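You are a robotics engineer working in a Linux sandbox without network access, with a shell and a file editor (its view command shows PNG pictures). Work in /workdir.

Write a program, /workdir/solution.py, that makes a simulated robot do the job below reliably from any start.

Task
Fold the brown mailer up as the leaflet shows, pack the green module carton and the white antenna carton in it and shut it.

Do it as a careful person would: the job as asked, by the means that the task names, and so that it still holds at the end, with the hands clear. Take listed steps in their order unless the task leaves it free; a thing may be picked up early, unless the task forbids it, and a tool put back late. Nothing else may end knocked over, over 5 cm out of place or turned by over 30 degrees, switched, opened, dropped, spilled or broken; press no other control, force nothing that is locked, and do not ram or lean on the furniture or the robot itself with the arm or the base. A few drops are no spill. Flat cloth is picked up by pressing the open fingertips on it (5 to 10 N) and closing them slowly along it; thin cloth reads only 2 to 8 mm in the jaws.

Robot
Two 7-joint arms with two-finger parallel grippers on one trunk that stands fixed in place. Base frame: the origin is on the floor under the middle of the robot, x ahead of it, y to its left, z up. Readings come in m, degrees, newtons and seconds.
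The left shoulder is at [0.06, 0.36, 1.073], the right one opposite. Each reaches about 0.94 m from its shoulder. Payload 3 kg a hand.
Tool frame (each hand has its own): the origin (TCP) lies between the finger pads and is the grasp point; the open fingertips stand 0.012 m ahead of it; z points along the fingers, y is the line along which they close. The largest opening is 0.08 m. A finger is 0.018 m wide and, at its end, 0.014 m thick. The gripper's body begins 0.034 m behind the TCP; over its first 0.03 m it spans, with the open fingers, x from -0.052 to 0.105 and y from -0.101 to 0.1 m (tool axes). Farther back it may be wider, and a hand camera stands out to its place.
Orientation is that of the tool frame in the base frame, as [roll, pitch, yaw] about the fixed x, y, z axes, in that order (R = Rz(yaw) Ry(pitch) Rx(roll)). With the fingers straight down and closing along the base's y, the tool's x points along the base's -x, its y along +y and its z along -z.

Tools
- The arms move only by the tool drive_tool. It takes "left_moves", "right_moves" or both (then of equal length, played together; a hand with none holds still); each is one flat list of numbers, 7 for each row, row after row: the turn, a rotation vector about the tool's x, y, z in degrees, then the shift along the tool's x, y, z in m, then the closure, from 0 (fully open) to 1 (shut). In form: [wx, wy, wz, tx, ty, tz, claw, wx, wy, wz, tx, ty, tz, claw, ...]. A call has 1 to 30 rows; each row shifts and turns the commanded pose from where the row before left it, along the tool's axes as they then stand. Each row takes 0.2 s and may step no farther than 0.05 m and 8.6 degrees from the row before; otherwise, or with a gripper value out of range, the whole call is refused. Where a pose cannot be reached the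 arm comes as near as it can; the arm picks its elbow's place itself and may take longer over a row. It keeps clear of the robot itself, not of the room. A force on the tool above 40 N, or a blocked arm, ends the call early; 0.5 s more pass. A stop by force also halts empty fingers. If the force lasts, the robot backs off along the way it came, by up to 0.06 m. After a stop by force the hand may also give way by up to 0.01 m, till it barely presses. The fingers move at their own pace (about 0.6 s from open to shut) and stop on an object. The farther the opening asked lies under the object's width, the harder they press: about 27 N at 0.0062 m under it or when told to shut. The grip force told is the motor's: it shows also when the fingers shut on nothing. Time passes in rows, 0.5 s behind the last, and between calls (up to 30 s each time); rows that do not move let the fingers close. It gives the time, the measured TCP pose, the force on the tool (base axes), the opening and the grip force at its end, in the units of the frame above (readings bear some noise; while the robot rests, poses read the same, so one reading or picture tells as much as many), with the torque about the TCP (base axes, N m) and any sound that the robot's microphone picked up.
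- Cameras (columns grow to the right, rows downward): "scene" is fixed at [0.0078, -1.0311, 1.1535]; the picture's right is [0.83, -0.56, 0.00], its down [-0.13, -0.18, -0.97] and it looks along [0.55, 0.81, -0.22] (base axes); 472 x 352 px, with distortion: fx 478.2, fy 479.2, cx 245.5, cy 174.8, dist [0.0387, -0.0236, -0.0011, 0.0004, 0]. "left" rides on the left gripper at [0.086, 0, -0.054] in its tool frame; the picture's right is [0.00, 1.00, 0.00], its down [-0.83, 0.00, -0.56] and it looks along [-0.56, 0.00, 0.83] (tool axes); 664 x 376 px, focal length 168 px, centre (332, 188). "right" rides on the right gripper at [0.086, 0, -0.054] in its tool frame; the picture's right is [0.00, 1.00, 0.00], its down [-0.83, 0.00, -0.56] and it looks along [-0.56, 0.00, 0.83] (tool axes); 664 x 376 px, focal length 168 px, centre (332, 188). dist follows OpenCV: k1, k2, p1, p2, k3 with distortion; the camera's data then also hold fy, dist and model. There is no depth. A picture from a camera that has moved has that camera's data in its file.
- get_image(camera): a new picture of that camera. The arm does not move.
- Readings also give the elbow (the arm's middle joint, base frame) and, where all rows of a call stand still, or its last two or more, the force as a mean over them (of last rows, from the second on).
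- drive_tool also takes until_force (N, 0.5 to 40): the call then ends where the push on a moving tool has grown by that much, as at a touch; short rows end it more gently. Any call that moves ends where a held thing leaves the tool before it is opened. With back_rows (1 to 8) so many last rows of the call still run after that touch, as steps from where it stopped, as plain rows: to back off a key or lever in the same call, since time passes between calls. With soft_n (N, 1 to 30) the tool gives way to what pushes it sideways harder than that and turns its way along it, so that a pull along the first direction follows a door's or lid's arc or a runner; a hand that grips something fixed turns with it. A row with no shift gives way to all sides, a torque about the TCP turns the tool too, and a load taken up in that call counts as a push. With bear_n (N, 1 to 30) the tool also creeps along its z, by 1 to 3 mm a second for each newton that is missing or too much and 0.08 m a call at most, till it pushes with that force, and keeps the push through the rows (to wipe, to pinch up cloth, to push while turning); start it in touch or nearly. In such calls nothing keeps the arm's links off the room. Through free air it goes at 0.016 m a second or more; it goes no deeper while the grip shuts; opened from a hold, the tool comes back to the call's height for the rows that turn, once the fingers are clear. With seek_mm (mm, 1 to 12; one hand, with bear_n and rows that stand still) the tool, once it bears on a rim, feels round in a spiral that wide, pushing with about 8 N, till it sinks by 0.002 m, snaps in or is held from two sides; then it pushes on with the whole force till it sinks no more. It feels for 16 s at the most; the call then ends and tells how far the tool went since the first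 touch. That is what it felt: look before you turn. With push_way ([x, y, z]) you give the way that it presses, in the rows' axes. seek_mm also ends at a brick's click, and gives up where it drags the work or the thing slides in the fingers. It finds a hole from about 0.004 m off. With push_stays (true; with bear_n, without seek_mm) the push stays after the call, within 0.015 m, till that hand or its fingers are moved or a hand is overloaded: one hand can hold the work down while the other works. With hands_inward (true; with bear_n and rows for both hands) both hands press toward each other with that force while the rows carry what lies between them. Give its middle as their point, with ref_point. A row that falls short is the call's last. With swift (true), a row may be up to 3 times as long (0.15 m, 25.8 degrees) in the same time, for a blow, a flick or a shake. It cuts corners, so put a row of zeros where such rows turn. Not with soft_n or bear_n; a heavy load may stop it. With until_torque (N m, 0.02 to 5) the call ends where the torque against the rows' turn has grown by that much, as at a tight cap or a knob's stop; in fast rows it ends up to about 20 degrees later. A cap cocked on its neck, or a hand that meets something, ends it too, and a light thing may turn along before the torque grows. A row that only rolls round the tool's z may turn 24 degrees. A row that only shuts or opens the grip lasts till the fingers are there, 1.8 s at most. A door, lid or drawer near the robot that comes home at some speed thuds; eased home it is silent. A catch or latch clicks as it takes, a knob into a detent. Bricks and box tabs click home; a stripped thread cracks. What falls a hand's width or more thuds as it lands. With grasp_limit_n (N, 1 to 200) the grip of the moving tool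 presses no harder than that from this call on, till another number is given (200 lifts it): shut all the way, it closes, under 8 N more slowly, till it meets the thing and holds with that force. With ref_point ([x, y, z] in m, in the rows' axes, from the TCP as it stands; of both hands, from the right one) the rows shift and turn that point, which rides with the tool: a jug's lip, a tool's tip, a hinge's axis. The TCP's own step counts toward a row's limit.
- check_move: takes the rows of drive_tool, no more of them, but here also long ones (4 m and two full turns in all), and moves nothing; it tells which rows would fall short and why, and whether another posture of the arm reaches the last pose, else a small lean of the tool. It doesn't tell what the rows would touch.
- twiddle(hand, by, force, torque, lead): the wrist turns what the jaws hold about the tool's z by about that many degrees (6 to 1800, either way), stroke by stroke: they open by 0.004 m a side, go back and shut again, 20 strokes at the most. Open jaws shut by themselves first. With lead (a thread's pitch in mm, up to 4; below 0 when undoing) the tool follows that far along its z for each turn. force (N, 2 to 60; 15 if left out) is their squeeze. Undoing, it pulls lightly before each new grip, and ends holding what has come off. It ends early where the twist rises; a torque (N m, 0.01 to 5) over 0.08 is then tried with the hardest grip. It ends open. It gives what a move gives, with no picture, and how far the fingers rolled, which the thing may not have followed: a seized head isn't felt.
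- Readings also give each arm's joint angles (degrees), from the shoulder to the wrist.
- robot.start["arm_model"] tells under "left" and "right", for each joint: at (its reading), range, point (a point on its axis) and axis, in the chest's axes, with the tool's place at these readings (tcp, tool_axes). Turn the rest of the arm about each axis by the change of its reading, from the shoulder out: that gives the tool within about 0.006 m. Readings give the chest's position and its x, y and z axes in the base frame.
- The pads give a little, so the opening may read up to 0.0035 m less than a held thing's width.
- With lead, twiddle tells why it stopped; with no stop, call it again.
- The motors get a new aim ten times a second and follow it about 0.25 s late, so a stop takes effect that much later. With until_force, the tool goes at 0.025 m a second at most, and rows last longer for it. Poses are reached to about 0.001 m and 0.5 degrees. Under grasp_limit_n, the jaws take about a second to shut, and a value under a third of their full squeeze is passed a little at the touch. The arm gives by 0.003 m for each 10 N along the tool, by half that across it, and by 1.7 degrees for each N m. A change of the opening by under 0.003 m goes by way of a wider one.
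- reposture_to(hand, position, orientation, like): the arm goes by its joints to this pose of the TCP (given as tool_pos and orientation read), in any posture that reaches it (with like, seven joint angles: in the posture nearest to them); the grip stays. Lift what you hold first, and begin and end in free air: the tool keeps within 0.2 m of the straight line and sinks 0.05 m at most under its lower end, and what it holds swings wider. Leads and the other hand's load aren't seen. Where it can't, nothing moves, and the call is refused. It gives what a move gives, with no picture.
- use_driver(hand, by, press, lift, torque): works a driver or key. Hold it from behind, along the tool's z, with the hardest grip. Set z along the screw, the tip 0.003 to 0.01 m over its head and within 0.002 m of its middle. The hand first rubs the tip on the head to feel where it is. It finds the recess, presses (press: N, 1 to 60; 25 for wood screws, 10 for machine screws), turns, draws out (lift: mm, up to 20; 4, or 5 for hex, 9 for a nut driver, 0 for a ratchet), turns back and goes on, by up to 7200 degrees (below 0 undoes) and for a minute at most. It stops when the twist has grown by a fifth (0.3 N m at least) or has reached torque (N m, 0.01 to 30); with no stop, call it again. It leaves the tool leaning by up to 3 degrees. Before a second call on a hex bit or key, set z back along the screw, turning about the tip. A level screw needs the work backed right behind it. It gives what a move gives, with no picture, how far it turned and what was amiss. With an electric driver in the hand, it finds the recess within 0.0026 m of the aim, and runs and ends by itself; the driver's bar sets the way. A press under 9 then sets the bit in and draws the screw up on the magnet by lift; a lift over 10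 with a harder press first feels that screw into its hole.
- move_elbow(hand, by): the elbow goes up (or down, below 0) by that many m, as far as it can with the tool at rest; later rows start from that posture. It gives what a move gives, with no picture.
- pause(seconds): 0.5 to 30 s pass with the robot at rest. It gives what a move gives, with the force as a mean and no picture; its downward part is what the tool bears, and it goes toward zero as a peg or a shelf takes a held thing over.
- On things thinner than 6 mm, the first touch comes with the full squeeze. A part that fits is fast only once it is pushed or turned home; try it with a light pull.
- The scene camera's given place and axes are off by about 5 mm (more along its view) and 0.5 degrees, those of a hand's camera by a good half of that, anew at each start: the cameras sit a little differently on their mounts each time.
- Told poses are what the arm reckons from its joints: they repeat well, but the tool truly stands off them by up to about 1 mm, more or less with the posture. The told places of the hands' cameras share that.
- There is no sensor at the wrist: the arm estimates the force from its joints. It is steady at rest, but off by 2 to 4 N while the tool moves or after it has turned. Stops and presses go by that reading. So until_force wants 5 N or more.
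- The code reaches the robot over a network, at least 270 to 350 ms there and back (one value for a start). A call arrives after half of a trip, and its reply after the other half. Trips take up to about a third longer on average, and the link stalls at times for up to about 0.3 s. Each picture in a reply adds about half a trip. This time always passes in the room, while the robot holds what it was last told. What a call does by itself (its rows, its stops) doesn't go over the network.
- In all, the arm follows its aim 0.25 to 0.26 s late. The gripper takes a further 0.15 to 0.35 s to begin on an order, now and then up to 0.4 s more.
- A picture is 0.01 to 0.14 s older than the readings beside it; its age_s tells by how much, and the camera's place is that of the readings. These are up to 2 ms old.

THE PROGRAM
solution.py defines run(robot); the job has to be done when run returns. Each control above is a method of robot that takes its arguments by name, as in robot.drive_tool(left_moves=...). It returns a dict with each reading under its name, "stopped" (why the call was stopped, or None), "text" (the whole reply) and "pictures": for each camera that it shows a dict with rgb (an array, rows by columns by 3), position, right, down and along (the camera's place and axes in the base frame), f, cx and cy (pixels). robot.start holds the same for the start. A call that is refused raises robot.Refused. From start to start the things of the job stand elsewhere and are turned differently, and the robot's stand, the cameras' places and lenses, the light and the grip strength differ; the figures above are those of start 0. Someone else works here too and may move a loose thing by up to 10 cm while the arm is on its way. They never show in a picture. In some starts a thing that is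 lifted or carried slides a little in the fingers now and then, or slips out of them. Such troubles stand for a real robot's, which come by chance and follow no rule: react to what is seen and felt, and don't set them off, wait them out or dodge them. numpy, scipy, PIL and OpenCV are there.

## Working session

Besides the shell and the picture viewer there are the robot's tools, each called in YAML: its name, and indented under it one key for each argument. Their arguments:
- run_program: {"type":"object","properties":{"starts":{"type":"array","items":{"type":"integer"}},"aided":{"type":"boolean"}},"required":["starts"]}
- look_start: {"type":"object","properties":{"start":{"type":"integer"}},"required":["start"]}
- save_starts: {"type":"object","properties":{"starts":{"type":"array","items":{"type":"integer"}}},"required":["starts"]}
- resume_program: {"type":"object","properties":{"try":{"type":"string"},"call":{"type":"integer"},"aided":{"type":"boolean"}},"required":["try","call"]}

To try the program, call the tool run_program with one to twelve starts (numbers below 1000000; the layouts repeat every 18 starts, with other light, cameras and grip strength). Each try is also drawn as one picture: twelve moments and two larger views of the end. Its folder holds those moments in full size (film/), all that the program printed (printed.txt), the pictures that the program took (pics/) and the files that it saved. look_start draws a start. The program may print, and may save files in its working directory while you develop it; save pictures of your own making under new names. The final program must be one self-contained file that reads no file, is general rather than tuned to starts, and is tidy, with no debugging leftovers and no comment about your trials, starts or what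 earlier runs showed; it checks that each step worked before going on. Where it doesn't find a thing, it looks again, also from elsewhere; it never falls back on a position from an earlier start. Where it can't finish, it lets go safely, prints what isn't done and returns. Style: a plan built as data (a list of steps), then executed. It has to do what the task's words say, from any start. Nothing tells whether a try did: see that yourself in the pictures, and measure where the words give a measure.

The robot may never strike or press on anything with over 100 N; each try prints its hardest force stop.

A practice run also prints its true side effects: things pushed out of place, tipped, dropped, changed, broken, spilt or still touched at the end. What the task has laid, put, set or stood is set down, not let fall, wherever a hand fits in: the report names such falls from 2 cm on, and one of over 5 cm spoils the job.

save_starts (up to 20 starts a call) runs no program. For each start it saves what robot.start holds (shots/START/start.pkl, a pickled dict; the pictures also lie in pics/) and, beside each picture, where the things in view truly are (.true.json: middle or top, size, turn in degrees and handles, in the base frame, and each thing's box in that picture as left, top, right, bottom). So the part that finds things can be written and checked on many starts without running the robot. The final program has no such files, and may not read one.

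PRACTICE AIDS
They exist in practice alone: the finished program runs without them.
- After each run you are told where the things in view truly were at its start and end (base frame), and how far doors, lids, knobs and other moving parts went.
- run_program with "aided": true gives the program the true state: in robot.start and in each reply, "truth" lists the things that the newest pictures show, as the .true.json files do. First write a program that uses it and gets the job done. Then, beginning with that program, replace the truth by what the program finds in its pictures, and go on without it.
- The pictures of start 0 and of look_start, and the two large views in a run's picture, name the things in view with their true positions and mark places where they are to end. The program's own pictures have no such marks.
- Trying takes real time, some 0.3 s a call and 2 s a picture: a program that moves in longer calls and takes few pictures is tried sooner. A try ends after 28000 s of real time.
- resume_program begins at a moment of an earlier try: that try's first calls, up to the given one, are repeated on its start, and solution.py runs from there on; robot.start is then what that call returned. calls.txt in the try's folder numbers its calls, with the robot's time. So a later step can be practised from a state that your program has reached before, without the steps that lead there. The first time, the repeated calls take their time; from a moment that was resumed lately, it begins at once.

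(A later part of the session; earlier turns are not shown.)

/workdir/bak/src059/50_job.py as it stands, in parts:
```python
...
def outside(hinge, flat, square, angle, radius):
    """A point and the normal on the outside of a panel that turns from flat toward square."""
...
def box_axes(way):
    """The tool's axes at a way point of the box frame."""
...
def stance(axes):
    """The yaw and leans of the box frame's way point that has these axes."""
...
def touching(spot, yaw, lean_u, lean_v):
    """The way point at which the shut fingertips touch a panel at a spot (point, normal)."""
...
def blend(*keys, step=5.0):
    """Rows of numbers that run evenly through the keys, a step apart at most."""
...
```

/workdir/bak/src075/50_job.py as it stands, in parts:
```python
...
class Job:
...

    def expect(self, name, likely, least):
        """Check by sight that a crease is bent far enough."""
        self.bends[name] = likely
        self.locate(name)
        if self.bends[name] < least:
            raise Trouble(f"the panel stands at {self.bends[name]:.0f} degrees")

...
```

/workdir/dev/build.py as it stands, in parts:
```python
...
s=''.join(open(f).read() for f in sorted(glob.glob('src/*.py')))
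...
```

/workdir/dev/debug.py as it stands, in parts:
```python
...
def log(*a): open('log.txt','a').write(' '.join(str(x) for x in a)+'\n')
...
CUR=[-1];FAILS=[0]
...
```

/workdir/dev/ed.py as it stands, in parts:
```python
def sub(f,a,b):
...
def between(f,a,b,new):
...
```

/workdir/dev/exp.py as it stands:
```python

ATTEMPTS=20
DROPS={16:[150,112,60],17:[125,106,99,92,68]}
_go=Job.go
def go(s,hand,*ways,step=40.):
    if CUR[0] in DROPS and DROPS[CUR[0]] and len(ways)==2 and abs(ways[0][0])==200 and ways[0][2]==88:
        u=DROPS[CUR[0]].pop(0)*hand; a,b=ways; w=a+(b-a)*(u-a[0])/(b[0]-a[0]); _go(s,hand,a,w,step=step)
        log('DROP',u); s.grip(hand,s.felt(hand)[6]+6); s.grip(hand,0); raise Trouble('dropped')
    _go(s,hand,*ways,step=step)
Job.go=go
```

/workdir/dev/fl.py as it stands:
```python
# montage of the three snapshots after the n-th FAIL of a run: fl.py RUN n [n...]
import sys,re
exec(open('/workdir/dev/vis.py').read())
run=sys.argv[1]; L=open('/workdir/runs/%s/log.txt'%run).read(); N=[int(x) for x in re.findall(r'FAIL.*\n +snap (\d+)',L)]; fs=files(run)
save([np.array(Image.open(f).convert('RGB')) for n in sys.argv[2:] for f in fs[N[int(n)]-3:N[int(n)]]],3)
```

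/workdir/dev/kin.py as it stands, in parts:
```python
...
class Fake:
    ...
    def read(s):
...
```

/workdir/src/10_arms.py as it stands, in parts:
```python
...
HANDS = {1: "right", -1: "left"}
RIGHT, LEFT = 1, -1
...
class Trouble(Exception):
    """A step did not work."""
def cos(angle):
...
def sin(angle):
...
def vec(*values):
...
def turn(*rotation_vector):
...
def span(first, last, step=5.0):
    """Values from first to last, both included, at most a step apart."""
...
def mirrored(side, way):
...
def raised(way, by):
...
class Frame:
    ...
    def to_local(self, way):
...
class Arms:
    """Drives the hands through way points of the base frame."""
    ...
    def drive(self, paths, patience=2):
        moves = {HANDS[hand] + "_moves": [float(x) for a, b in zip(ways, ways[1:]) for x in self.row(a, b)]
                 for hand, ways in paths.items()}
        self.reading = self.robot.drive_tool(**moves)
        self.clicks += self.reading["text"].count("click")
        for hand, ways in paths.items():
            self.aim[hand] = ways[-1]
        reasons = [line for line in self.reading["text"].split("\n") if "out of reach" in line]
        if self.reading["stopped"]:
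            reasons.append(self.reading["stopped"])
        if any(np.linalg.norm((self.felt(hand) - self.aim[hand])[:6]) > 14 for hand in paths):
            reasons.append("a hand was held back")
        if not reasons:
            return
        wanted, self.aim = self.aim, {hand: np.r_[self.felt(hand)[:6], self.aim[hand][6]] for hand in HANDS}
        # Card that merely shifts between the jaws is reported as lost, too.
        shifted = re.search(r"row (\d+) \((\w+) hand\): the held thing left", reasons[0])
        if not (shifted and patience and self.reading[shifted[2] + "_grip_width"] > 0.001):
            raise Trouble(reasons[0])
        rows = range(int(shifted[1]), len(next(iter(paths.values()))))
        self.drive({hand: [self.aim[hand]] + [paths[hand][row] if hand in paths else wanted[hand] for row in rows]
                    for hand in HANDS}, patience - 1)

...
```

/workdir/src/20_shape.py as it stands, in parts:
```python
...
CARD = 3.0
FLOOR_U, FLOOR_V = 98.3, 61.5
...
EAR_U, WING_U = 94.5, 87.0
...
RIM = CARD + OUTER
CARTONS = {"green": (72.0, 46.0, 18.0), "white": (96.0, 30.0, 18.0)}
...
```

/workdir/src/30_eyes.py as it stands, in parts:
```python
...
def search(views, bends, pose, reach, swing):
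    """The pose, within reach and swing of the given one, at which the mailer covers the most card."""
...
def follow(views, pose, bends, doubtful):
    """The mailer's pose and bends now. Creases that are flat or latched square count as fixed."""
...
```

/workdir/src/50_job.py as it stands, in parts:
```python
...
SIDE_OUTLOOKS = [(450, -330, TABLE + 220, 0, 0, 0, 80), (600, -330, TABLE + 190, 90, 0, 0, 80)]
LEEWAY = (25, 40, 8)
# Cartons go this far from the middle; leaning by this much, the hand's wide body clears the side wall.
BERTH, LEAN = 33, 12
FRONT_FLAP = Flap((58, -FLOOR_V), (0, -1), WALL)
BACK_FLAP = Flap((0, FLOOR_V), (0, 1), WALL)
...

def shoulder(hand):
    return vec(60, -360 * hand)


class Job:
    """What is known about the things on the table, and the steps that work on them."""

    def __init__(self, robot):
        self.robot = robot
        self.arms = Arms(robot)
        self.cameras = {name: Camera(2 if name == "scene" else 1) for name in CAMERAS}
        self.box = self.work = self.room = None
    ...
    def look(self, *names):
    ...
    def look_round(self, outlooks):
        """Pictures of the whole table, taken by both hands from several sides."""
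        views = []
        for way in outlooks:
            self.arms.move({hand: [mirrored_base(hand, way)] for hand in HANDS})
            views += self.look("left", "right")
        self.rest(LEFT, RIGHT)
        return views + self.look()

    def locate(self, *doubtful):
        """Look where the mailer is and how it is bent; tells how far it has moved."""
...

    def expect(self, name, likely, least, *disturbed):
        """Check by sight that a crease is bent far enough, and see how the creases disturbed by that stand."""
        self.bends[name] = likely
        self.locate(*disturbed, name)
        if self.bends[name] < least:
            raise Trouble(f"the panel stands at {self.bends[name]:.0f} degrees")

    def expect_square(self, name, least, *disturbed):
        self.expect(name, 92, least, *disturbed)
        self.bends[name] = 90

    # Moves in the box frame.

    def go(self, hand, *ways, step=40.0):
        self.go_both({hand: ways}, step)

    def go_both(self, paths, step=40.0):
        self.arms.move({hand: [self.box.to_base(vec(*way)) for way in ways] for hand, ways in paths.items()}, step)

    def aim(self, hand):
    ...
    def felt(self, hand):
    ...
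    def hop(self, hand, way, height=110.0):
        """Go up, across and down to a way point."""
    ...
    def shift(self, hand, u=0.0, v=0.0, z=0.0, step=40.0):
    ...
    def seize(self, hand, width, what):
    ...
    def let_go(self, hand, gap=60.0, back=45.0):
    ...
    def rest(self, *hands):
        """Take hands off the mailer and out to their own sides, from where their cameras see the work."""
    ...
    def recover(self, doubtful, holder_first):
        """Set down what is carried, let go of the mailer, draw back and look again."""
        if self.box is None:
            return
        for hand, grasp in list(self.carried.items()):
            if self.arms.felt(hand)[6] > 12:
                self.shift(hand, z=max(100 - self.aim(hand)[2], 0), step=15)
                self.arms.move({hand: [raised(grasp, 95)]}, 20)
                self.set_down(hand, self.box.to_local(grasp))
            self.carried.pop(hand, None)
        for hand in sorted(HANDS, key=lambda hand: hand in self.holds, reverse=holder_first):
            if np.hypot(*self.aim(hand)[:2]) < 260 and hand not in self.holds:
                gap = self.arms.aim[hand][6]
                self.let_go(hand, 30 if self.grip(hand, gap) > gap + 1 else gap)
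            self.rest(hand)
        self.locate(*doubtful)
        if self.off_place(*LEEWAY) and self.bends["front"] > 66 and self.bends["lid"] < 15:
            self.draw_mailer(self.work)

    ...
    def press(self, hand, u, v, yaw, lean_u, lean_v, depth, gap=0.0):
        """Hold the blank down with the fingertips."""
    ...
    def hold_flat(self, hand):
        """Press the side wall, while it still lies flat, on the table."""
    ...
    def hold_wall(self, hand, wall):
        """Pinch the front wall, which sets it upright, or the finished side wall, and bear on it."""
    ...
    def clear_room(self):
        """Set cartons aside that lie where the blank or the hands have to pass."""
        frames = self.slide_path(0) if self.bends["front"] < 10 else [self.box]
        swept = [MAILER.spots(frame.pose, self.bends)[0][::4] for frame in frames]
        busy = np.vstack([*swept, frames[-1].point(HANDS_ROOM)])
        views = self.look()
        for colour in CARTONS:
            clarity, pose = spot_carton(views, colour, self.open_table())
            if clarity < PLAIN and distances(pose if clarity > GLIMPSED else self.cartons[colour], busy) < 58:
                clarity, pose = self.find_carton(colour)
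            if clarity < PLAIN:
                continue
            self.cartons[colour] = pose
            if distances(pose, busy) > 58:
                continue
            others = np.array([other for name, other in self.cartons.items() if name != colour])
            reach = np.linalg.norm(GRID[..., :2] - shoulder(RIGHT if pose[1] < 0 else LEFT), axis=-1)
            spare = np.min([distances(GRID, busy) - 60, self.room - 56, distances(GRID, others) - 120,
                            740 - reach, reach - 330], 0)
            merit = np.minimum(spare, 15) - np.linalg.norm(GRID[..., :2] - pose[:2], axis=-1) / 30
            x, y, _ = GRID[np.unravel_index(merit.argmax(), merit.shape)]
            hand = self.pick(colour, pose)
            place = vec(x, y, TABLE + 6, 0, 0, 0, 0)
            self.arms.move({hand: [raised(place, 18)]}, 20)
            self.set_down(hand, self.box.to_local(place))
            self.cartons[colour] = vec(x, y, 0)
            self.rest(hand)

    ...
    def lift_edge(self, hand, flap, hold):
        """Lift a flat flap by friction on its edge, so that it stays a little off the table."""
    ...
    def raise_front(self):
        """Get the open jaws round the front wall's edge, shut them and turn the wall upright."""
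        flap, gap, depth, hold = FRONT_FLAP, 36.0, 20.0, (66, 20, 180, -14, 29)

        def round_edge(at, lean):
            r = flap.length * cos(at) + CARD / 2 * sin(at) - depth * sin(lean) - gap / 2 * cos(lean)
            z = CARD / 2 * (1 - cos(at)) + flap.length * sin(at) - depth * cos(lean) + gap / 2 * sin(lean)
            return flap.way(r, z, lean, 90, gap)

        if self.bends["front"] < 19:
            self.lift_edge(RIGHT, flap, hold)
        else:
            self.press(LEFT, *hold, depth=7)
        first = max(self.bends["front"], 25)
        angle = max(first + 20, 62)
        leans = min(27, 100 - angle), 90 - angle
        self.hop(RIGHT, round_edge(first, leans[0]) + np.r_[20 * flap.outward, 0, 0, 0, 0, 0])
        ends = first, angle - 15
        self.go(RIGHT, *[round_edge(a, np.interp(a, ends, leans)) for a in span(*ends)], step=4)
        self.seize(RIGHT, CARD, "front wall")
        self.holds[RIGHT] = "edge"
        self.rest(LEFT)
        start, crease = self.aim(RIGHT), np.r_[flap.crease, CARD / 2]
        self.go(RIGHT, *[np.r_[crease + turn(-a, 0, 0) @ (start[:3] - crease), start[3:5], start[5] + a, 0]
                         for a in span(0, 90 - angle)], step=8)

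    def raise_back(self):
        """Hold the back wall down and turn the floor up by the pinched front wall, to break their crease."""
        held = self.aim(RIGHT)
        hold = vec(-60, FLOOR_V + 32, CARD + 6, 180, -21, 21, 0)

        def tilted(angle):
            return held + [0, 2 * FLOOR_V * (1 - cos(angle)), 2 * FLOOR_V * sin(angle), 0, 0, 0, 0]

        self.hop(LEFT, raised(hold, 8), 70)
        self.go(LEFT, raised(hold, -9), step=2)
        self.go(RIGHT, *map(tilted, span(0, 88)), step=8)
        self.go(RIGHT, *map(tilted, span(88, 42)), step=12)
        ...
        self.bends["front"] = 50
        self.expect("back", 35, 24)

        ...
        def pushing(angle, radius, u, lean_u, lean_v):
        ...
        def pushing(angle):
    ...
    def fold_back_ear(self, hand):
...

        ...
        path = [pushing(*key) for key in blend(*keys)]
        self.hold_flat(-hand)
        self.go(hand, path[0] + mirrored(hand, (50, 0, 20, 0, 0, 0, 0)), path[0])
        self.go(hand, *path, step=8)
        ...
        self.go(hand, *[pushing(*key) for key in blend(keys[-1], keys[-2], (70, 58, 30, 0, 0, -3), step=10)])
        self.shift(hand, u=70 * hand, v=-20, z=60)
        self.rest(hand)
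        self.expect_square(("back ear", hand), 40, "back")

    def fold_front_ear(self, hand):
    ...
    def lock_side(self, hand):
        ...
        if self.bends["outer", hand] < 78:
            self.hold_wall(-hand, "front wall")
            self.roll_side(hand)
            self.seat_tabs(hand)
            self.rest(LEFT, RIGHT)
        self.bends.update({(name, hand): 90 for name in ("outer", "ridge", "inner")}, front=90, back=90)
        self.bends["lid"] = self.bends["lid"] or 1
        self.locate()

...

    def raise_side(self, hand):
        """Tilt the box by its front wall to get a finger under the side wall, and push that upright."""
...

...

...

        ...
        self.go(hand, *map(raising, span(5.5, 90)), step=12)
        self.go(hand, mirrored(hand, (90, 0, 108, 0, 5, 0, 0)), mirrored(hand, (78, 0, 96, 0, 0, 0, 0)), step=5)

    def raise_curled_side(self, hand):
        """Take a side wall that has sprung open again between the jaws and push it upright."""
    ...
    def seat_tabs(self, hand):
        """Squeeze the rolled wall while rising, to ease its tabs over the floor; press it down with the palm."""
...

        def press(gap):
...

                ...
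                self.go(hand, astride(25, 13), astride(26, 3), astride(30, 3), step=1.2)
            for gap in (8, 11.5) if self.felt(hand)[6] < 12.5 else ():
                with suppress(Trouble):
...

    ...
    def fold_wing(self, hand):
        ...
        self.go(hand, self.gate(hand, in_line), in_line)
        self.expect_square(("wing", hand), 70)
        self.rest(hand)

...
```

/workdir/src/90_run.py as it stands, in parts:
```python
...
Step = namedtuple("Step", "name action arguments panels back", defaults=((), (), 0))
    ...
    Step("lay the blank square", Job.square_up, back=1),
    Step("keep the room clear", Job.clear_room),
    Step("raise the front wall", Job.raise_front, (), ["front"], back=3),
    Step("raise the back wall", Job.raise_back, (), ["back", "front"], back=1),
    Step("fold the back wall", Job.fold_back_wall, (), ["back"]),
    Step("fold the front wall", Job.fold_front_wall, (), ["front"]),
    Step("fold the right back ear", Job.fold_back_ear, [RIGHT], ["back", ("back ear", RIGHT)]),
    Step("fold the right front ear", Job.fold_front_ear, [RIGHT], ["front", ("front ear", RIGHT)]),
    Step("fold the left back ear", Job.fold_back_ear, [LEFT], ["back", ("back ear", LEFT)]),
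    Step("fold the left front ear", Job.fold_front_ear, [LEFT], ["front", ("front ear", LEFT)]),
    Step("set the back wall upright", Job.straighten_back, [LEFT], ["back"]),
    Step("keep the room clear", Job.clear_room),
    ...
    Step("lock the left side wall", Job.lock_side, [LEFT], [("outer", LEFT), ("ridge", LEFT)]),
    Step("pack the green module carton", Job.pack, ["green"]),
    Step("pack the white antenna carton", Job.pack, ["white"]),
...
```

```bash
cd /workdir && for n in 3 4; do awk -v n=$n '/^STEP 14/{p++} p==n' runs/078_start3007/log.txt | sed -n '9,14p'| cut -c1-170 | grep -v FAIL; echo; done; awk '/^STEP 10/{p++} p==1' runs/078_start3004/log.txt | sed -n '7,16p'| cut -c1-170 ; awk '/^STEP 10/{p++} /^STEP 11/{exit} p==3' runs/078_start3004/log.txt | sed -n '5,16p'| cut -c1-170; echo; awk '/^STEP 10/{p++} /^STEP 11/{exit} p==1' runs/078_start3003/log.txt | sed -n '7,16p'| cut -c1-170; cat dev/ear.py | head -20
```

```text
781.9 R 155 0 110 0 42 0 80 w79.4 | 
783.4 R 155 0 66 0 42 0 80 w79.4 | 
790.3 R 80 0 76 0 42 0 66 err [ 5.3  0.7 10.6 -0.5 -2.4 -0.2] w64.8 36N | box=(434,4,741,3,0) bw=75 rbe=159 rfe=172 riw=44 row=68
791.6 R 79 0 54 0 0 0 50 err [ 7.3  1.3 33.5 -0.5 38.8 -0. ] w59.1 | rbe=153 riw=51 row=64 stopped in row 2 (right hand): the force on the tool passed its limit at 40 N (
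   snap 74 rbe=151 row=62 rwt=78

829.1 R 153 0 110 0 42 0 80 err [-0.7 -0.  -2.2] | 
830.6 R 153 0 79 0 42 0 80 err [-1.  -0.3 -2.4] | 
837.5 R 85 0 72 0 42 0 52 err [-0.1  0.2  1.2] | row=85 rwt=49
840.6 R 79 0 54 0 0 0 50 err [-3.7  0.3  5.9 -0.1  1.4 -0.6] w51.0 | rbe=103 riw=81 row=88 rwt=25
842.5 R 89 0 25 0 0 0 24 err [-14.    2.6  33.9   0.    2.7  -0.8] w40.8 | box=(435,6,741,3,0) bw=76 rbe=106 rfe=115 riw=91 row=91 rwt=16 stopped in row 5 (right hand): t

356.2 L -121 116 36 -108 -40 12 0 | 
363.1 L -149 64 36 -69 -42 -4 0 | lbe=12
369.9 L -71 19 30 0 4 -10 0 | bw=88 fw=79 lbe=140 llw=-2
372.6 L -49 54 30 0 4 -10 0 | bw=65 lbe=172
377.9 L -131 13 30 0 0 -3 0 | bw=68 lbe=97
380.1 L -201 -7 90 0 0 -3 0 err [ 0.6  1.5 -1.3] | 
384.2 L -284 89 170 -89 -20 0 80 err [ 0.5  1.8 -1. ] | 
386.2 reposture -1 [-0.1 -0.7  0.2 -0.1  0.  -0. ] [4, 6, -2, 136, 31, 42, -112]
   see#14 [466.6  16.4  -0.6] 0.60 bw=68/68 rfe=90/96 rbe=90/96 lbe=6/? | 
FAIL Trouble('the panel stands at 7 degrees') [[4, 6, -2, 136, 31, 42, -112], [6, 26, 19, 141, 69, 13, -134]]
459.3 R 190 0 -2 90 22 0 66 err [-0.9 -0.3  7.7] | 
461.7 L -121 116 36 -108 -40 12 0 | bw=76
468.5 L -149 64 36 -69 -42 -4 0 | 
475.4 L -71 19 30 0 4 -10 0 | bw=84 lbe=139
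478.0 L -49 54 30 0 4 -10 0 | bw=66 lbe=172
483.4 L -131 13 30 0 0 -3 0 | bw=68 lbe=103
484.8 L -201 -7 90 0 0 -3 0 | 
488.8 L -285 89 170 -89 -20 0 80 | 
490.9 reposture -1 [ 0.6 -0.4  0.1  0.1  0.1  0.2] [2, 6, 0, 135, 31, 42, -112]
   see#20 [467.2  16.5  -0.7] 0.58 bw=67/68 rfe=90/96 rbe=90/96 lbe=93/? | 

382.3 L -121 116 36 -108 -40 12 0 | 
389.1 L -149 64 36 -69 -42 -4 0 | lbe=12
395.9 L -71 19 30 0 4 -10 0 | bw=88 fw=76 lbe=139 llw=-2
398.5 L -49 54 30 0 4 -10 0 | bw=68 lbe=172
403.7 L -131 13 30 0 0 -3 0 | lbe=96
405.2 L -201 -7 90 0 0 -3 0 | 
409.2 L -300 77 170 -89 -20 0 80 | 
411.2 reposture -1 [-0.5  0.1  0.2  0.1  0.1 -0.1] [3, 6, -1, 136, 31, 42, -112]
   see#15 [476.4   1.9  -1. ] 0.63 bw=69/69 rfe=90/96 rbe=90/96 lbe=91/96 | 
import sys; sys.path.insert(0,'/workdir/dev')
from dry import *
def pushing(angle, radius, z, *stance): return touching(outside(vec(EAR_U, FLOOR_V, z), vec(1, 0, 0), vec(0, -1, 0), angle, radius), *stance)
def test(keys,x=465,every=2):
    r=Fake(); r.say=False; j=Job(r); j.box=Frame(x,0,0); j.rest(LEFT,RIGHT)
    B={'front':91,('front ear',1):-22}
    C={b:np.vstack([cloud(g,j.box,{**B,'back':b})[n] for n in (('wing',1),'lid','tuck')]) for b in (88,98,108)}
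    Fr=np.vstack([cloud(g,j.box,B)[n] for n in ('front',('front ear',1))]); T=j.box.point([(u,v,3) for u in range(60,340,8) for v in range(-150,250,8)])
    K=blend(*keys,step=8); j.go(1,pushing(*K[0])); r.margin=(99,''); r.sing=99
    for i,k in enumerate(K):
        j.go(1,pushing(*k)); c=lambda p,sk=():'%3d%-5s'%clearance(p,'right',r.q['right'],0,sk)
        if every and i%every==0 and k[0]<125: print('%4d y%3d (%3d,%3d)'%(k[0],*k[3:]),*[c(p)[:8] for p in C.values()],'F',c(Fr),'T',c(T,('finger','finger2')),'J6 %d'%r.q['right'][5])
    print(x,tell(r))
if __name__=='__main__':
  for a in sys.argv[1:]: test(eval(a)); test(eval(a),420,0)
```

```bash
cd /workdir && cp -r src bak/src078
cat > /tmp/e.py <<'E'
exec(open('dev/ed.py').read())
between(A,'        # Card that merely shifts','        self.drive({hand: [self.aim[hand]]','''        stop = re.search(r"stopped in row (\\d+) \\((\\w+) hand\\): the (force|held thing left)", reasons[0])
        if not (stop and patience):
            raise Trouble(reasons[0])
        # The move goes on if card has merely shifted between the jaws, or a hand that only holds can ease off.
        stopped = RIGHT if stop[2] == HANDS[RIGHT] else LEFT
        if stop[3] == "force" and stopped not in paths:
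            wanted[stopped] = 0.75 * wanted[stopped] + 0.25 * self.aim[stopped]
        elif stop[3] == "force" or self.felt(stopped)[6] < 1:
            raise Trouble(reasons[0])
        rows = range(int(stop[1]), len(next(iter(paths.values()))))
''')
sub(J,'''def shoulder(hand):
    return vec(60, -360 * hand)
''','''def shoulder(hand):
    return vec(60, -360 * hand)


def under_side(hand, angle, curl=0.0):
    """The way point at which the fingertips carry a side wall, whose inner half is bent by the curl."""
    ridge = vec(FLOOR_U + RIM * cos(angle), 0, CARD / 2 + RIM * sin(angle))
    spot = outside(ridge, vec(1, 0, 0), vec(0, 0, 1), angle + curl, np.interp(angle, [5, 20, 45], [63, 56, 48]))
    lean = np.interp(angle, [5, 20, 50, 90], [24, 38, 38, 12])
    return mirrored(hand, touching(spot, np.interp(angle, [35, 70], [90, 0]), lean, 0))
''')
sub(J,'''        if self.bends["front"] < 19:
            self.lift_edge(RIGHT, flap, hold)
        else:
            self.press(LEFT, *hold, depth=7)
''','''        if self.bends["back"] >= RAISED:
            return
        if self.bends["front"] < 19:
            self.lift_edge(RIGHT, flap, hold)
        else:
            self.hold_flat(LEFT)
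''')
sub(J,'''        self.hop(LEFT, raised(hold, 8), 70)
''','''        if self.bends["back"] >= RAISED:
            return
        self.hop(LEFT, raised(hold, 8), 70)
''')
sub(J,'self.expect("back", 35, 24)','self.expect("back", 35, RAISED)')
sub(J,'''LEEWAY = (25, 40, 8)
''','''LEEWAY = (25, 40, 8)
# From this bend on, the fingers fit under a wall.
RAISED = 24
''')
sub(J,'''        self.shift(hand, u=70 * hand, v=-20, z=60)
        self.rest(hand)
        self.expect_square(("back ear", hand), 40, "back")
''','''        self.square_ear(hand, "back ear")
        self.rest(hand)
        self.locate("back")
''')
sub(J,'''        self.rest(hand)
        self.expect_square(("front ear", hand), 40, "front")
''','''        self.square_ear(hand, "front ear")
        self.rest(hand)
        self.locate("front")

    def square_ear(self, hand, ear):
        """Pinch an ear from above, which shows that it is folded and leaves it square."""
        v, lean = {"back ear": (21, -12), "front ear": (-21, 0)}[ear]
        way = mirrored(hand, (EAR_U, v, 35, 0, 0, lean, 50))
        self.shift(hand, z=max(85 - self.aim(hand)[2], 0))
        self.go(hand, way + [0, 50 * sin(lean), 50, 0, 0, 0, 0])
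        self.go(hand, way, step=12)
        self.seize(hand, CARD, ear)
        self.let_go(hand, 40, 50)
        self.bends[ear, hand] = 90

    def lift_side(self, hand):
        """Tilt the box by its front wall to get a finger under a flat side wall, and break that wall's crease."""
        def tilted(angle):
            tilt = turn(-angle, 0, 0)
            return np.r_[rear + tilt @ (held[:3] - rear), stance(tilt @ box_axes(held)), 0]

        if self.bends["outer", hand] >= RAISED:
            return
        self.hold_wall(-hand, "front wall")
        held, rear = raised(self.aim(-hand), 5), vec(0, FLOOR_V, 0)
        self.hop(hand, under_side(hand, 5.5) + [20 * hand, 0, 0, 0, 0, 0, 0])
        self.go(-hand, *map(tilted, span(0, 25)), step=8)
        self.go(hand, under_side(hand, 5.5), step=4)
        self.go(-hand, *map(tilted, span(25, 3)), step=8)
        self.go(-hand, held, raised(held, -5), step=2)
        self.go(hand, *[under_side(hand, *key) for key in blend([5.5], [75], [25])], step=12)
        self.shift(hand, u=30 * hand)
        self.rest(hand)
        self.bends["front"] = 90
        self.expect(("outer", hand), 38, RAISED)
''')
sub(J,'''        self.hold_flat(-hand)
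        self.go(hand, pushing(52) +''','''        self.hold_wall(-hand, "front wall")
        self.go(hand, pushing(52) +''')
sub(J,'''        self.rest(LEFT, RIGHT)
        self.expect("back", 88, 76)''','''        self.rest(hand)
        self.expect("back", 88, 76)''')
sub(J,'''        self.hold_wall(-hand, "front wall")
        if self.bends["ridge", hand] + self.bends["inner", hand] > 62:
            self.raise_curled_side(hand)
        else:
            self.raise_side(hand)
''','''        curl = self.bends["ridge", hand] + self.bends["inner", hand]
        if curl > 15:
            self.go(hand, mirrored(hand, (210, -20, 130, 0, 0, 0, 50)), mirrored(hand, (EAR_U, -20, 130, 0, 0, 0, 50)))
            for ear in ("back ear", "front ear"):
                self.square_ear(hand, ear)
        if curl > 40:
            self.raise_curled_side(hand)
        else:
            self.raise_side(hand, curl)
'''.replace('''        if curl > 15:
            self.go(hand, mirrored(hand, (210, -20, 130, 0, 0, 0, 50)), mirrored(hand, (EAR_U, -20, 130, 0, 0, 0, 50)))
            for ear in ("back ear", "front ear"):
                self.square_ear(hand, ear)
''',''))
between(J,'    def raise_side(self, hand):','        self.go(hand, mirrored(hand, (90, 0, 108','''    def raise_side(self, hand, curl):
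        """Push a side wall upright with the fingertips and break the crease at its top."""
        path = [under_side(hand, angle, curl) for angle in span(self.bends["outer", hand] - 12, 90)]
        self.hop(hand, path[0] + [20 * hand, 0, 0, 0, 0, 0, 0])
        self.go(hand, *path, step=12)
''')
sub(J,'''        views = self.look()
        for colour in CARTONS:''','''        self.rest(LEFT, RIGHT)
        views = self.look()
        for colour in CARTONS:''')
between(J,'    def expect(self','        if self.bends[name] < least','''    def expect(self, name, likely, least):
        """Check by sight that a crease is bent far enough."""
        self.bends[name] = likely
        self.locate(name)
''')
between(J,'    def expect_square','    # Moves in the box frame','')
sub(J,'''        self.expect_square(("wing", hand), 70)
''','''        self.expect(("wing", hand), 92, 70)
        self.bends["wing", hand] = 90
''')
sub(J,'if self.felt(hand)[6] < 12.5 else ()','if 6 < self.felt(hand)[6] < 12.5 else ()')
between(R,'    Step("set the back wall upright"','    Step("pack the green','''    Step("keep the room clear", Job.clear_room),
    Step("lift the right side wall", Job.lift_side, [RIGHT], [("outer", RIGHT)]),
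    Step("set the back wall upright", Job.straighten_back, [RIGHT], ["back"]),
    Step("lock the right side wall", Job.lock_side, [RIGHT], [("outer", RIGHT), ("ridge", RIGHT)], back=2),
    Step("lift the left side wall", Job.lift_side, [LEFT], [("outer", LEFT)]),
    Step("lock the left side wall", Job.lock_side, [LEFT], [("outer", LEFT), ("ridge", LEFT)], back=1),
''')
E
cat dev/ed.py; python3 /tmp/e.py; python3 dev/build.py from=078_start3007:8 last=17 fails=1; sed -n '/def straighten_back/,/def raise_curled/p' src/50_job.py
```

```text
def sub(f,a,b):
    s=open(f).read(); assert s.count(a)==1,(f,a,s.count(a)); open(f,'w').write(s.replace(a,b))
def between(f,a,b,new):
    s=open(f).read(); i=s.index(a); j=s.index(b,i) if b else len(s); open(f,'w').write(s[:i]+new+s[j:])
A,S,E,C,J,R=['/workdir/src/%s.py'%n for n in ('10_arms','20_shape','30_eyes','40_card','50_job','90_run')]; D='/workdir/dev/debug.py'
resume 078_start3007 ['133']
    def straighten_back(self, hand):
        """Push the back wall, which the ears have bent backward, upright again."""
        def pushing(angle):
            return mirrored(hand, touching(BACK_FLAP.behind(angle, 135, 120), 90, 55, 12))

        self.hold_wall(-hand, "front wall")
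        self.go(hand, pushing(52) + mirrored(hand, (70, 0, 0, 0, 0, 0, 0)), pushing(52))
        self.go(hand, *map(pushing, span(52, 89)), pushing(75), step=8)
        self.shift(hand, u=70 * hand)
        self.rest(hand)
        self.expect("back", 88, 76)

    def lock_side(self, hand):
        """Roll a side wall over the ears and seat its tabs; only when they are locked does it stay upright."""
        if self.bends["outer", hand] < 78:
            self.hold_wall(-hand, "front wall")
            self.roll_side(hand)
            self.seat_tabs(hand)
            self.rest(LEFT, RIGHT)
        self.bends.update({(name, hand): 90 for name in ("outer", "ridge", "inner")}, front=90, back=90)
        self.bends["lid"] = self.bends["lid"] or 1
        self.locate()

    def roll_side(self, hand):
        """Raise a side wall and, with the jaws astride it, bend its inner half down into the box."""
        def straddling(pad_u, z, clear=1.5):
            gap = FLOOR_U + CARD / 2 + clear - pad_u
            return mirrored(hand, (pad_u + gap / 2, 0, z, 0, 0, 0, gap))

        curl = self.bends["ridge", hand] + self.bends["inner", hand]
        if curl > 40:
            self.raise_curled_side(hand)
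        else:
            self.raise_side(hand, curl)
            keys = (74, 84, 24), (77, 66, 27), (77, 64, 27), (56, 62, 6)
            self.go(hand, *[straddling(*key) for key in keys], step=5)
        self.bends.update({("outer", hand): 52, ("ridge", hand): 55, ("inner", hand): 20})
        self.go(hand, straddling(54, 50, 4), straddling(60, 38), straddling(70, 28), straddling(77, 25), step=5)
        self.bends["inner", hand] = 50

    def raise_side(self, hand, curl):
        """Push a side wall upright with the fingertips and break the crease at its top."""
        path = [under_side(hand, angle, curl) for angle in span(self.bends["outer", hand] - 12, 90)]
        self.hop(hand, path[0] + [20 * hand, 0, 0, 0, 0, 0, 0])
        self.go(hand, *path, step=12)
        self.go(hand, mirrored(hand, (90, 0, 108, 0, 5, 0, 0)), mirrored(hand, (78, 0, 96, 0, 0, 0, 0)), step=5)

    def raise_curled_side(self, hand):
```

```bash
cd /workdir && cat > /tmp/e.py <<'E'
exec(open('dev/ed.py').read())
sub(J,'''            self.seat_tabs(hand)
            self.rest(LEFT, RIGHT)
''','''            self.seat_tabs(hand)
        self.rest(LEFT, RIGHT)
''')
E
python3 /tmp/e.py; python3 dev/build.py from=078_start3007:8 last=17 fails=1
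```

```text
resume 078_start3007 ['133']
```

resume_program:
  try: "078_start3007"
  call: 133
  aided: true

```text
start 3007: the program ran to its end; ended at 755 s after 201 calls; force stops 0; side effects: none; picture: runs/079_start3007/film.png
truly, at the start (base frame, m): brown mailer middle [0.418, -0.086, 0.741], turned -128.0 degrees; green module carton middle [0.541, 0.238, 0.749], turned -109.0 degrees; brown mailer inside top [0.421, -0.088, 0.743], turned -128.0 degrees; white antenna carton middle [0.549, -0.38, 0.749], turned -175.0 degrees; mailer leaflet middle [0.848, 0.081, 0.873], turned -89.0 degrees; brown mailer left inner wall middle [0.541, 0.071, 0.741], turned to 0.0 degrees (shut 90.0, open 0.0); brown mailer left wall top middle [0.52, 0.044, 0.741], turned to 0.0 degrees (shut 90.0, open 0.0); brown mailer left outer wall middle [0.498, 0.017, 0.741], turned to 0.0 degrees (shut 90.0, open 0.0); brown mailer right lid wing middle [0.497, -0.287, 0.741], turned to 0.0 degrees (shut 90.0, open 0.0); brown mailer left back ear middle [0.566, -0.046, 0.741], turned to 0.0 degrees (shut 90.0, open 0.0); brown mailer right back ear middle [0.415, -0.239, 0.741], turned to 0.0 degrees (shut 90.0, open 0.0); brown mailer left front ear middle [0.421, 0.067, 0.741], turned to -0.0 degrees (shut 90.0, open 0.0); red test plug middle [0.559, -0.5, 0.746], turned 90.0 degrees; brown mailer lid middle [0.564, -0.199, 0.741], turned to 0.0 degrees (shut 90.0, open 0.0); brown mailer tuck flap middle [0.633, -0.253, 0.741], turned to -0.0 degrees (shut 90.0, open 0.0); blue test plug middle [0.559, 0.455, 0.746], turned 90.0 degrees
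truly, at the end (base frame, m): brown mailer middle [0.433, 0.003, 0.741], turned -89.0 degrees; green module carton middle [0.574, 0.316, 0.749], turned 0.0 degrees; white antenna carton middle [0.549, -0.38, 0.749], turned -175.0 degrees; brown mailer left lid wing middle [0.496, 0.115, 0.865], turned to -1.1 degrees (shut 90.0, open 0.0); brown mailer right lid wing middle [0.501, -0.106, 0.865], turned to 0.5 degrees (shut 90.0, open 0.0); blue test plug middle [0.559, 0.455, 0.746], turned 90.0 degrees; blue test plug middle [0.559, 0.495, 0.746], turned 90.0 degrees; red test plug middle [0.559, -0.5, 0.746], turned 90.0 degrees; brown mailer left wall top middle [0.431, 0.098, 0.804], turned to 90.5 degrees (shut 90.0, open 0.0); brown mailer right wall top middle [0.436, -0.093, 0.805], turned to 90.1 degrees (shut 90.0, open 0.0); grey test plug middle [0.559, 0.515, 0.746], turned 90.0 degrees; blue test lead middle [0.68, 0.475, 0.743]; brown mailer left outer wall middle [0.431, 0.101, 0.773], turned to 89.6 degrees (shut 90.0, open 0.0); brown mailer right outer wall middle [0.436, -0.096, 0.773], turned to 89.6 degrees (shut 90.0, open 0.0); brown mailer left inner wall middle [0.431, 0.094, 0.773], turned to 88.9 degrees (shut 90.0, open 0.0); brown mailer right inner wall middle [0.436, -0.089, 0.773], turned to 89.3 degrees (shut 90.0, open 0.0)
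truly, parts that move: brown mailer left inner wall turns from 90 (shut) to 0 (open) degrees: 0 at the start, 0 to 101.9 on the way, 88.9 at the end; brown mailer left wall top turns from 90 (shut) to 0 (open) degrees: 0 at the start, -0.6 to 90.5 on the way, 90.5 at the end; brown mailer left outer wall turns from 90 (shut) to 0 (open) degrees: 0 at the start, -3.5 to 90.4 on the way, 89.6 at the end; brown mailer right lid wing turns from 90 (shut) to 0 (open) degrees: 0 at the start, -1.5 to 5.7 on the way, 0.5 at the end; brown mailer left back ear turns from 90 (shut) to 0 (open) degrees: 0 at the start, -41.4 to 172 on the way, 90 at the end; brown mailer right back ear turns from 90 (shut) to 0 (open) degrees: 0 at the start, -41.4 to 172 on the way, 89.6 at the end; brown mailer left front ear turns from 90 (shut) to 0 (open) degrees: -0 at the start, -50.1 to 172 on the way, 90 at the end; brown mailer lid turns from 90 (shut) to 0 (open) degrees: 0 at the start, -0.1 to 4.6 on the way, -0.1 at the end
```

```bash
cd /workdir && f=$(ls -d runs/079*); awk '/^STEP 10/{q=1} /^STEP 13/{q=0} /^STEP 16/{exit} !q' $f/log.txt | cut -c1-150; python3 dev/side.py 079; python3 dev/s.py 079
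```

```text
STEP 8 fold the right back ear 325.2
327.8 R 121 116 36 108 40 12 0 | G=(574,316,749,0,0) W=(549,-380,749,-175,0) box=(432,2,742,2,0) bw=90 lbe=-21 lfe=-27 rbe=-21
334.7 R 149 64 36 69 42 -4 0 | rbe=13 rfe=-27
341.6 R 71 19 30 0 -4 -10 0 | bw=88 fw=92 rbe=140 rlw=-2
344.3 R 49 54 30 0 -4 -10 0 | bw=66 liw=2 low=-3 rbe=172
349.7 R 131 13 30 0 0 -3 0 | bw=71 rbe=97
351.0 R 131 13 85 0 0 -3 0 | 
352.8 R 94 11 85 0 0 -12 50 | 
354.7 R 95 21 35 0 0 -12 50 | 
356.5 R 95 21 35 0 0 -12 0 w2.7 | rbe=91
358.2 R 95 21 35 0 0 -12 40 | 
359.9 R 95 11 84 0 0 -12 40 | 
364.5 R 306 119 170 89 20 -1 80 | 
367.2 reposture 1 [ 0.   0.  -0.4  0.   0.  -0.1] [3, 6, -1, 136, 31, 42, -112]
   see#0 [433.4   3.    1.5] 0.76 bw=71/71 | low=-1
STEP 9 fold the right front ear 370.7
374.0 R 114 -109 110 0 18 0 0 | 
375.8 R 114 -109 9 0 18 0 0 | 
382.7 R 88 -16 24 0 0 4 0 | bw=74 rfe=128
385.4 R 52 -54 24 0 0 4 0 err [0.6 2.4 1.1] | fw=75 rfe=172
390.7 R 128 -21 30 0 0 4 0 | rfe=97
392.0 R 128 -21 85 0 0 4 0 | 
393.6 R 94 -21 85 0 0 0 50 | 
395.5 R 94 -21 35 0 0 0 50 | 
397.3 R 94 -21 35 0 0 0 0 w2.7 | rfe=90
398.9 R 94 -21 35 0 0 0 40 | fw=77
400.6 R 94 -21 85 0 0 0 40 | 
405.1 R 306 118 170 88 20 -1 80 | 
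407.3 reposture 1 [ 0.7  0.   0.  -0.1  0.2 -0.1] [3, 6, -1, 135, 31, 42, -112]
   see#1 [433.2   3.    1.5] 0.64 fw=75/76 | 
STEP 13 lift the right side wall 520.2
522.4 L -210 -62 110 -90 -30 0 30 | 
524.3 L -50 -70 85 -90 -30 0 60 | 
   see#6 [432.5   2.    1.5] 0.84 | 
527.7 L -50 -70 45 -90 -30 0 60 | 
529.4 L -50 -62 45 -90 -30 0 30 | fw=78
530.9 L -50 -62 45 -90 -30 0 0 w2.7 | fw=90
532.4 L -50 -62 40 -90 -30 0 0 err [0.4 0.4 5. ] w3.0 | 
534.8 R 247 0 110 90 24 0 0 | 
536.7 R 247 0 8 90 24 0 0 | 
539.8 L -50 -31 93 -83 -31 23 0 w2.7 | box=(438,3,768,2,25) bw=71
541.7 R 227 0 8 90 24 0 0 err [ 1.3  0.3 -0.4] | 
544.8 L -50 -59 51 -89 -30 3 0 w3.0 | box=(433,3,745,2,3) riw=3 row=6 rwt=4
547.1 L -50 -62 40 -90 -30 0 0 err [-0.1  0.6  4.8] w3.0 | box=(434,3,742,2,0)
554.0 R 173 0 89 30 33 0 0 | row=54
557.4 R 212 0 44 90 38 0 0 | riw=1 row=29 rwt=1
558.5 R 242 0 44 90 38 0 0 | 
561.5 R 305 119 170 88 20 -1 80 err [-0.3 -1.3 -0.3] | 
   see#7 [433.6   2.1   1.8] 0.71 row=28/29 | 
STEP 14 set the back wall upright 565.2
567.6 R 120 159 97 90 55 12 0 | 
572.9 R 120 112 128 90 55 12 0 err [-0.4 -1.5 -0.8] | bw=89 rlw=1
574.9 R 190 112 128 90 55 12 0 | 
578.0 R 306 117 170 88 20 -1 80 | 
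   see#8 [433.1   1.8   1.5] 0.70 bw=88/88 | 
STEP 15 lock the right side wall 581.5
583.3 R 239 0 110 90 35 0 0 | 
584.9 R 239 0 29 90 35 0 0 | 
590.6 R 113 0 116 0 12 0 0 | riw=4 row=85
593.4 R 78 0 96 0 0 0 0 | riw=13 row=90
597.3 R 81 0 62 0 0 0 50 | rbe=94 rfe=93 riw=7
600.1 R 89 0 25 0 0 0 24 err [-1.   0.   2.2] w25.4 | riw=60
601.4 L -50 -62 43 -90 -30 0 0 err [1.  0.4 1.5] w2.7 | box=(433,1,741,1,0) rbe=92
602.5 R 89 0 25 0 0 0 25 err [-0.2 -0.2  2.1] | 
605.4 R 95 0 30 0 0 0 3 w9.2 | rbe=90 rfe=90 riw=109
606.5 R 95 0 30 0 0 0 8 w9.2 | 
608.2 R 95 0 26 0 0 0 8 err [0.7 0.1 1.8] w9.5 | riw=100 heard: click, click
611.2 R 95 0 14 0 0 0 8 err [0.4 0.9 6.5] w9.5 | riw=97
612.8 R 95 0 12 0 0 0 8 err [0.3 1.  8. ] w9.7 | riw=93
614.5 R 95 0 10 0 0 0 8 err [0.2 1.3 9.9] w9.7 26N | riw=90
616.2 R 95 0 8 0 0 0 8 err [-0.2  1.3 11.9] w10.0 32N | 
618.4 R 95 0 8 0 0 0 12 err [-0.3  1.3 12.1] | 
620.4 R 95 0 26 0 0 0 12 | 
623.3 R 95 0 14 0 0 0 12 err [-0.7  0.3  5.9] | 
625.0 R 95 0 12 0 0 0 12 err [-0.7  0.4  7.9] | 
626.6 R 95 0 10 0 0 0 12 err [-0.8  0.5  9.8] 27N | 
628.4 R 95 0 8 0 0 0 12 err [-1.   0.6 11.7] 32N | 
630.0 R 95 0 21 0 0 0 12 | 
631.5 R 95 0 21 0 0 0 30 | 
633.3 R 95 0 81 0 0 0 30 | 
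634.8 L -50 -62 43 -90 -30 0 46 | 
636.3 L -73 -62 82 -90 -30 0 46 | 
641.8 L -295 135 170 -91 -20 1 80 R 305 119 170 89 20 -1 80 | 
   see#9 [433.4   2.2   1.3] 0.84 | rwt=90
079:3007 | R 89,91,90 > 89,94,93 > 89,94,93 z2 | L 89,89,90 > 89,89,90 > 89,89,90 z1
== 079_start3007 last 18 755.0 14:29 
 [S10] #2 0.47 [S11] #3 0.47
```

```bash
cd /workdir && cp dev/exp.py dev/exp_drop.py && sed -i 's/blend(\[5.5\], \[75\], \[25\])/blend([5.5], [85], [28])/' src/50_job.py && cat > dev/exp.py <<'E'

# random stops
DUR={4:60,5:50,6:50,7:50,8:36,9:32,10:52,11:32,13:38,14:10,15:54,16:38,17:54,18:50,19:50,20:42,21:36,22:52,23:45,24:18}
INJ={};T0={}
_d2=Arms.drive
def drive2(s,paths,*a):
    i=CUR[0]
    if not INJ:
        rng=np.random.default_rng(int(np.asarray(s.robot.start['pictures']['scene']['rgb']).sum()))
        INJ[-1]=0
        for grp in ([4,5],[6,7],[8,9,10,11],[13,14,16],[15,17],[18,19,20],[21,22],[23]):
            k=int(rng.choice(grp))
            if rng.random()<.62: INJ[k]=rng.uniform(.25,1)*DUR[k]
    T0.setdefault(i,s.reading['t']); n=len(next(iter(paths.values())))-1
    if i>0 and i in INJ and s.reading['t']+.8+.2*n>T0[i]+INJ[i] and any(np.hypot(*JOB.box.to_local(w[0])[:2])<230 for w in paths.values()):
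        k=int(np.clip((T0[i]+INJ.pop(i)-s.reading['t'])/.2,1,n)); _d2(s,{h:w[:k+1] for h,w in paths.items()},*a)
        raise Trouble('INJ '+' '.join(HANDS[h][0]+str(JOB.aim(h)[:3].round().astype(int)) for h in paths))
    _d2(s,paths,*a)
Arms.drive=drive2
def print(*a):
    if not a[0].startswith("Trouble in '"): log('NOTE',a[0][:110])
E
python3 dev/build.py exp fails=11
```

```text
(no output)
```

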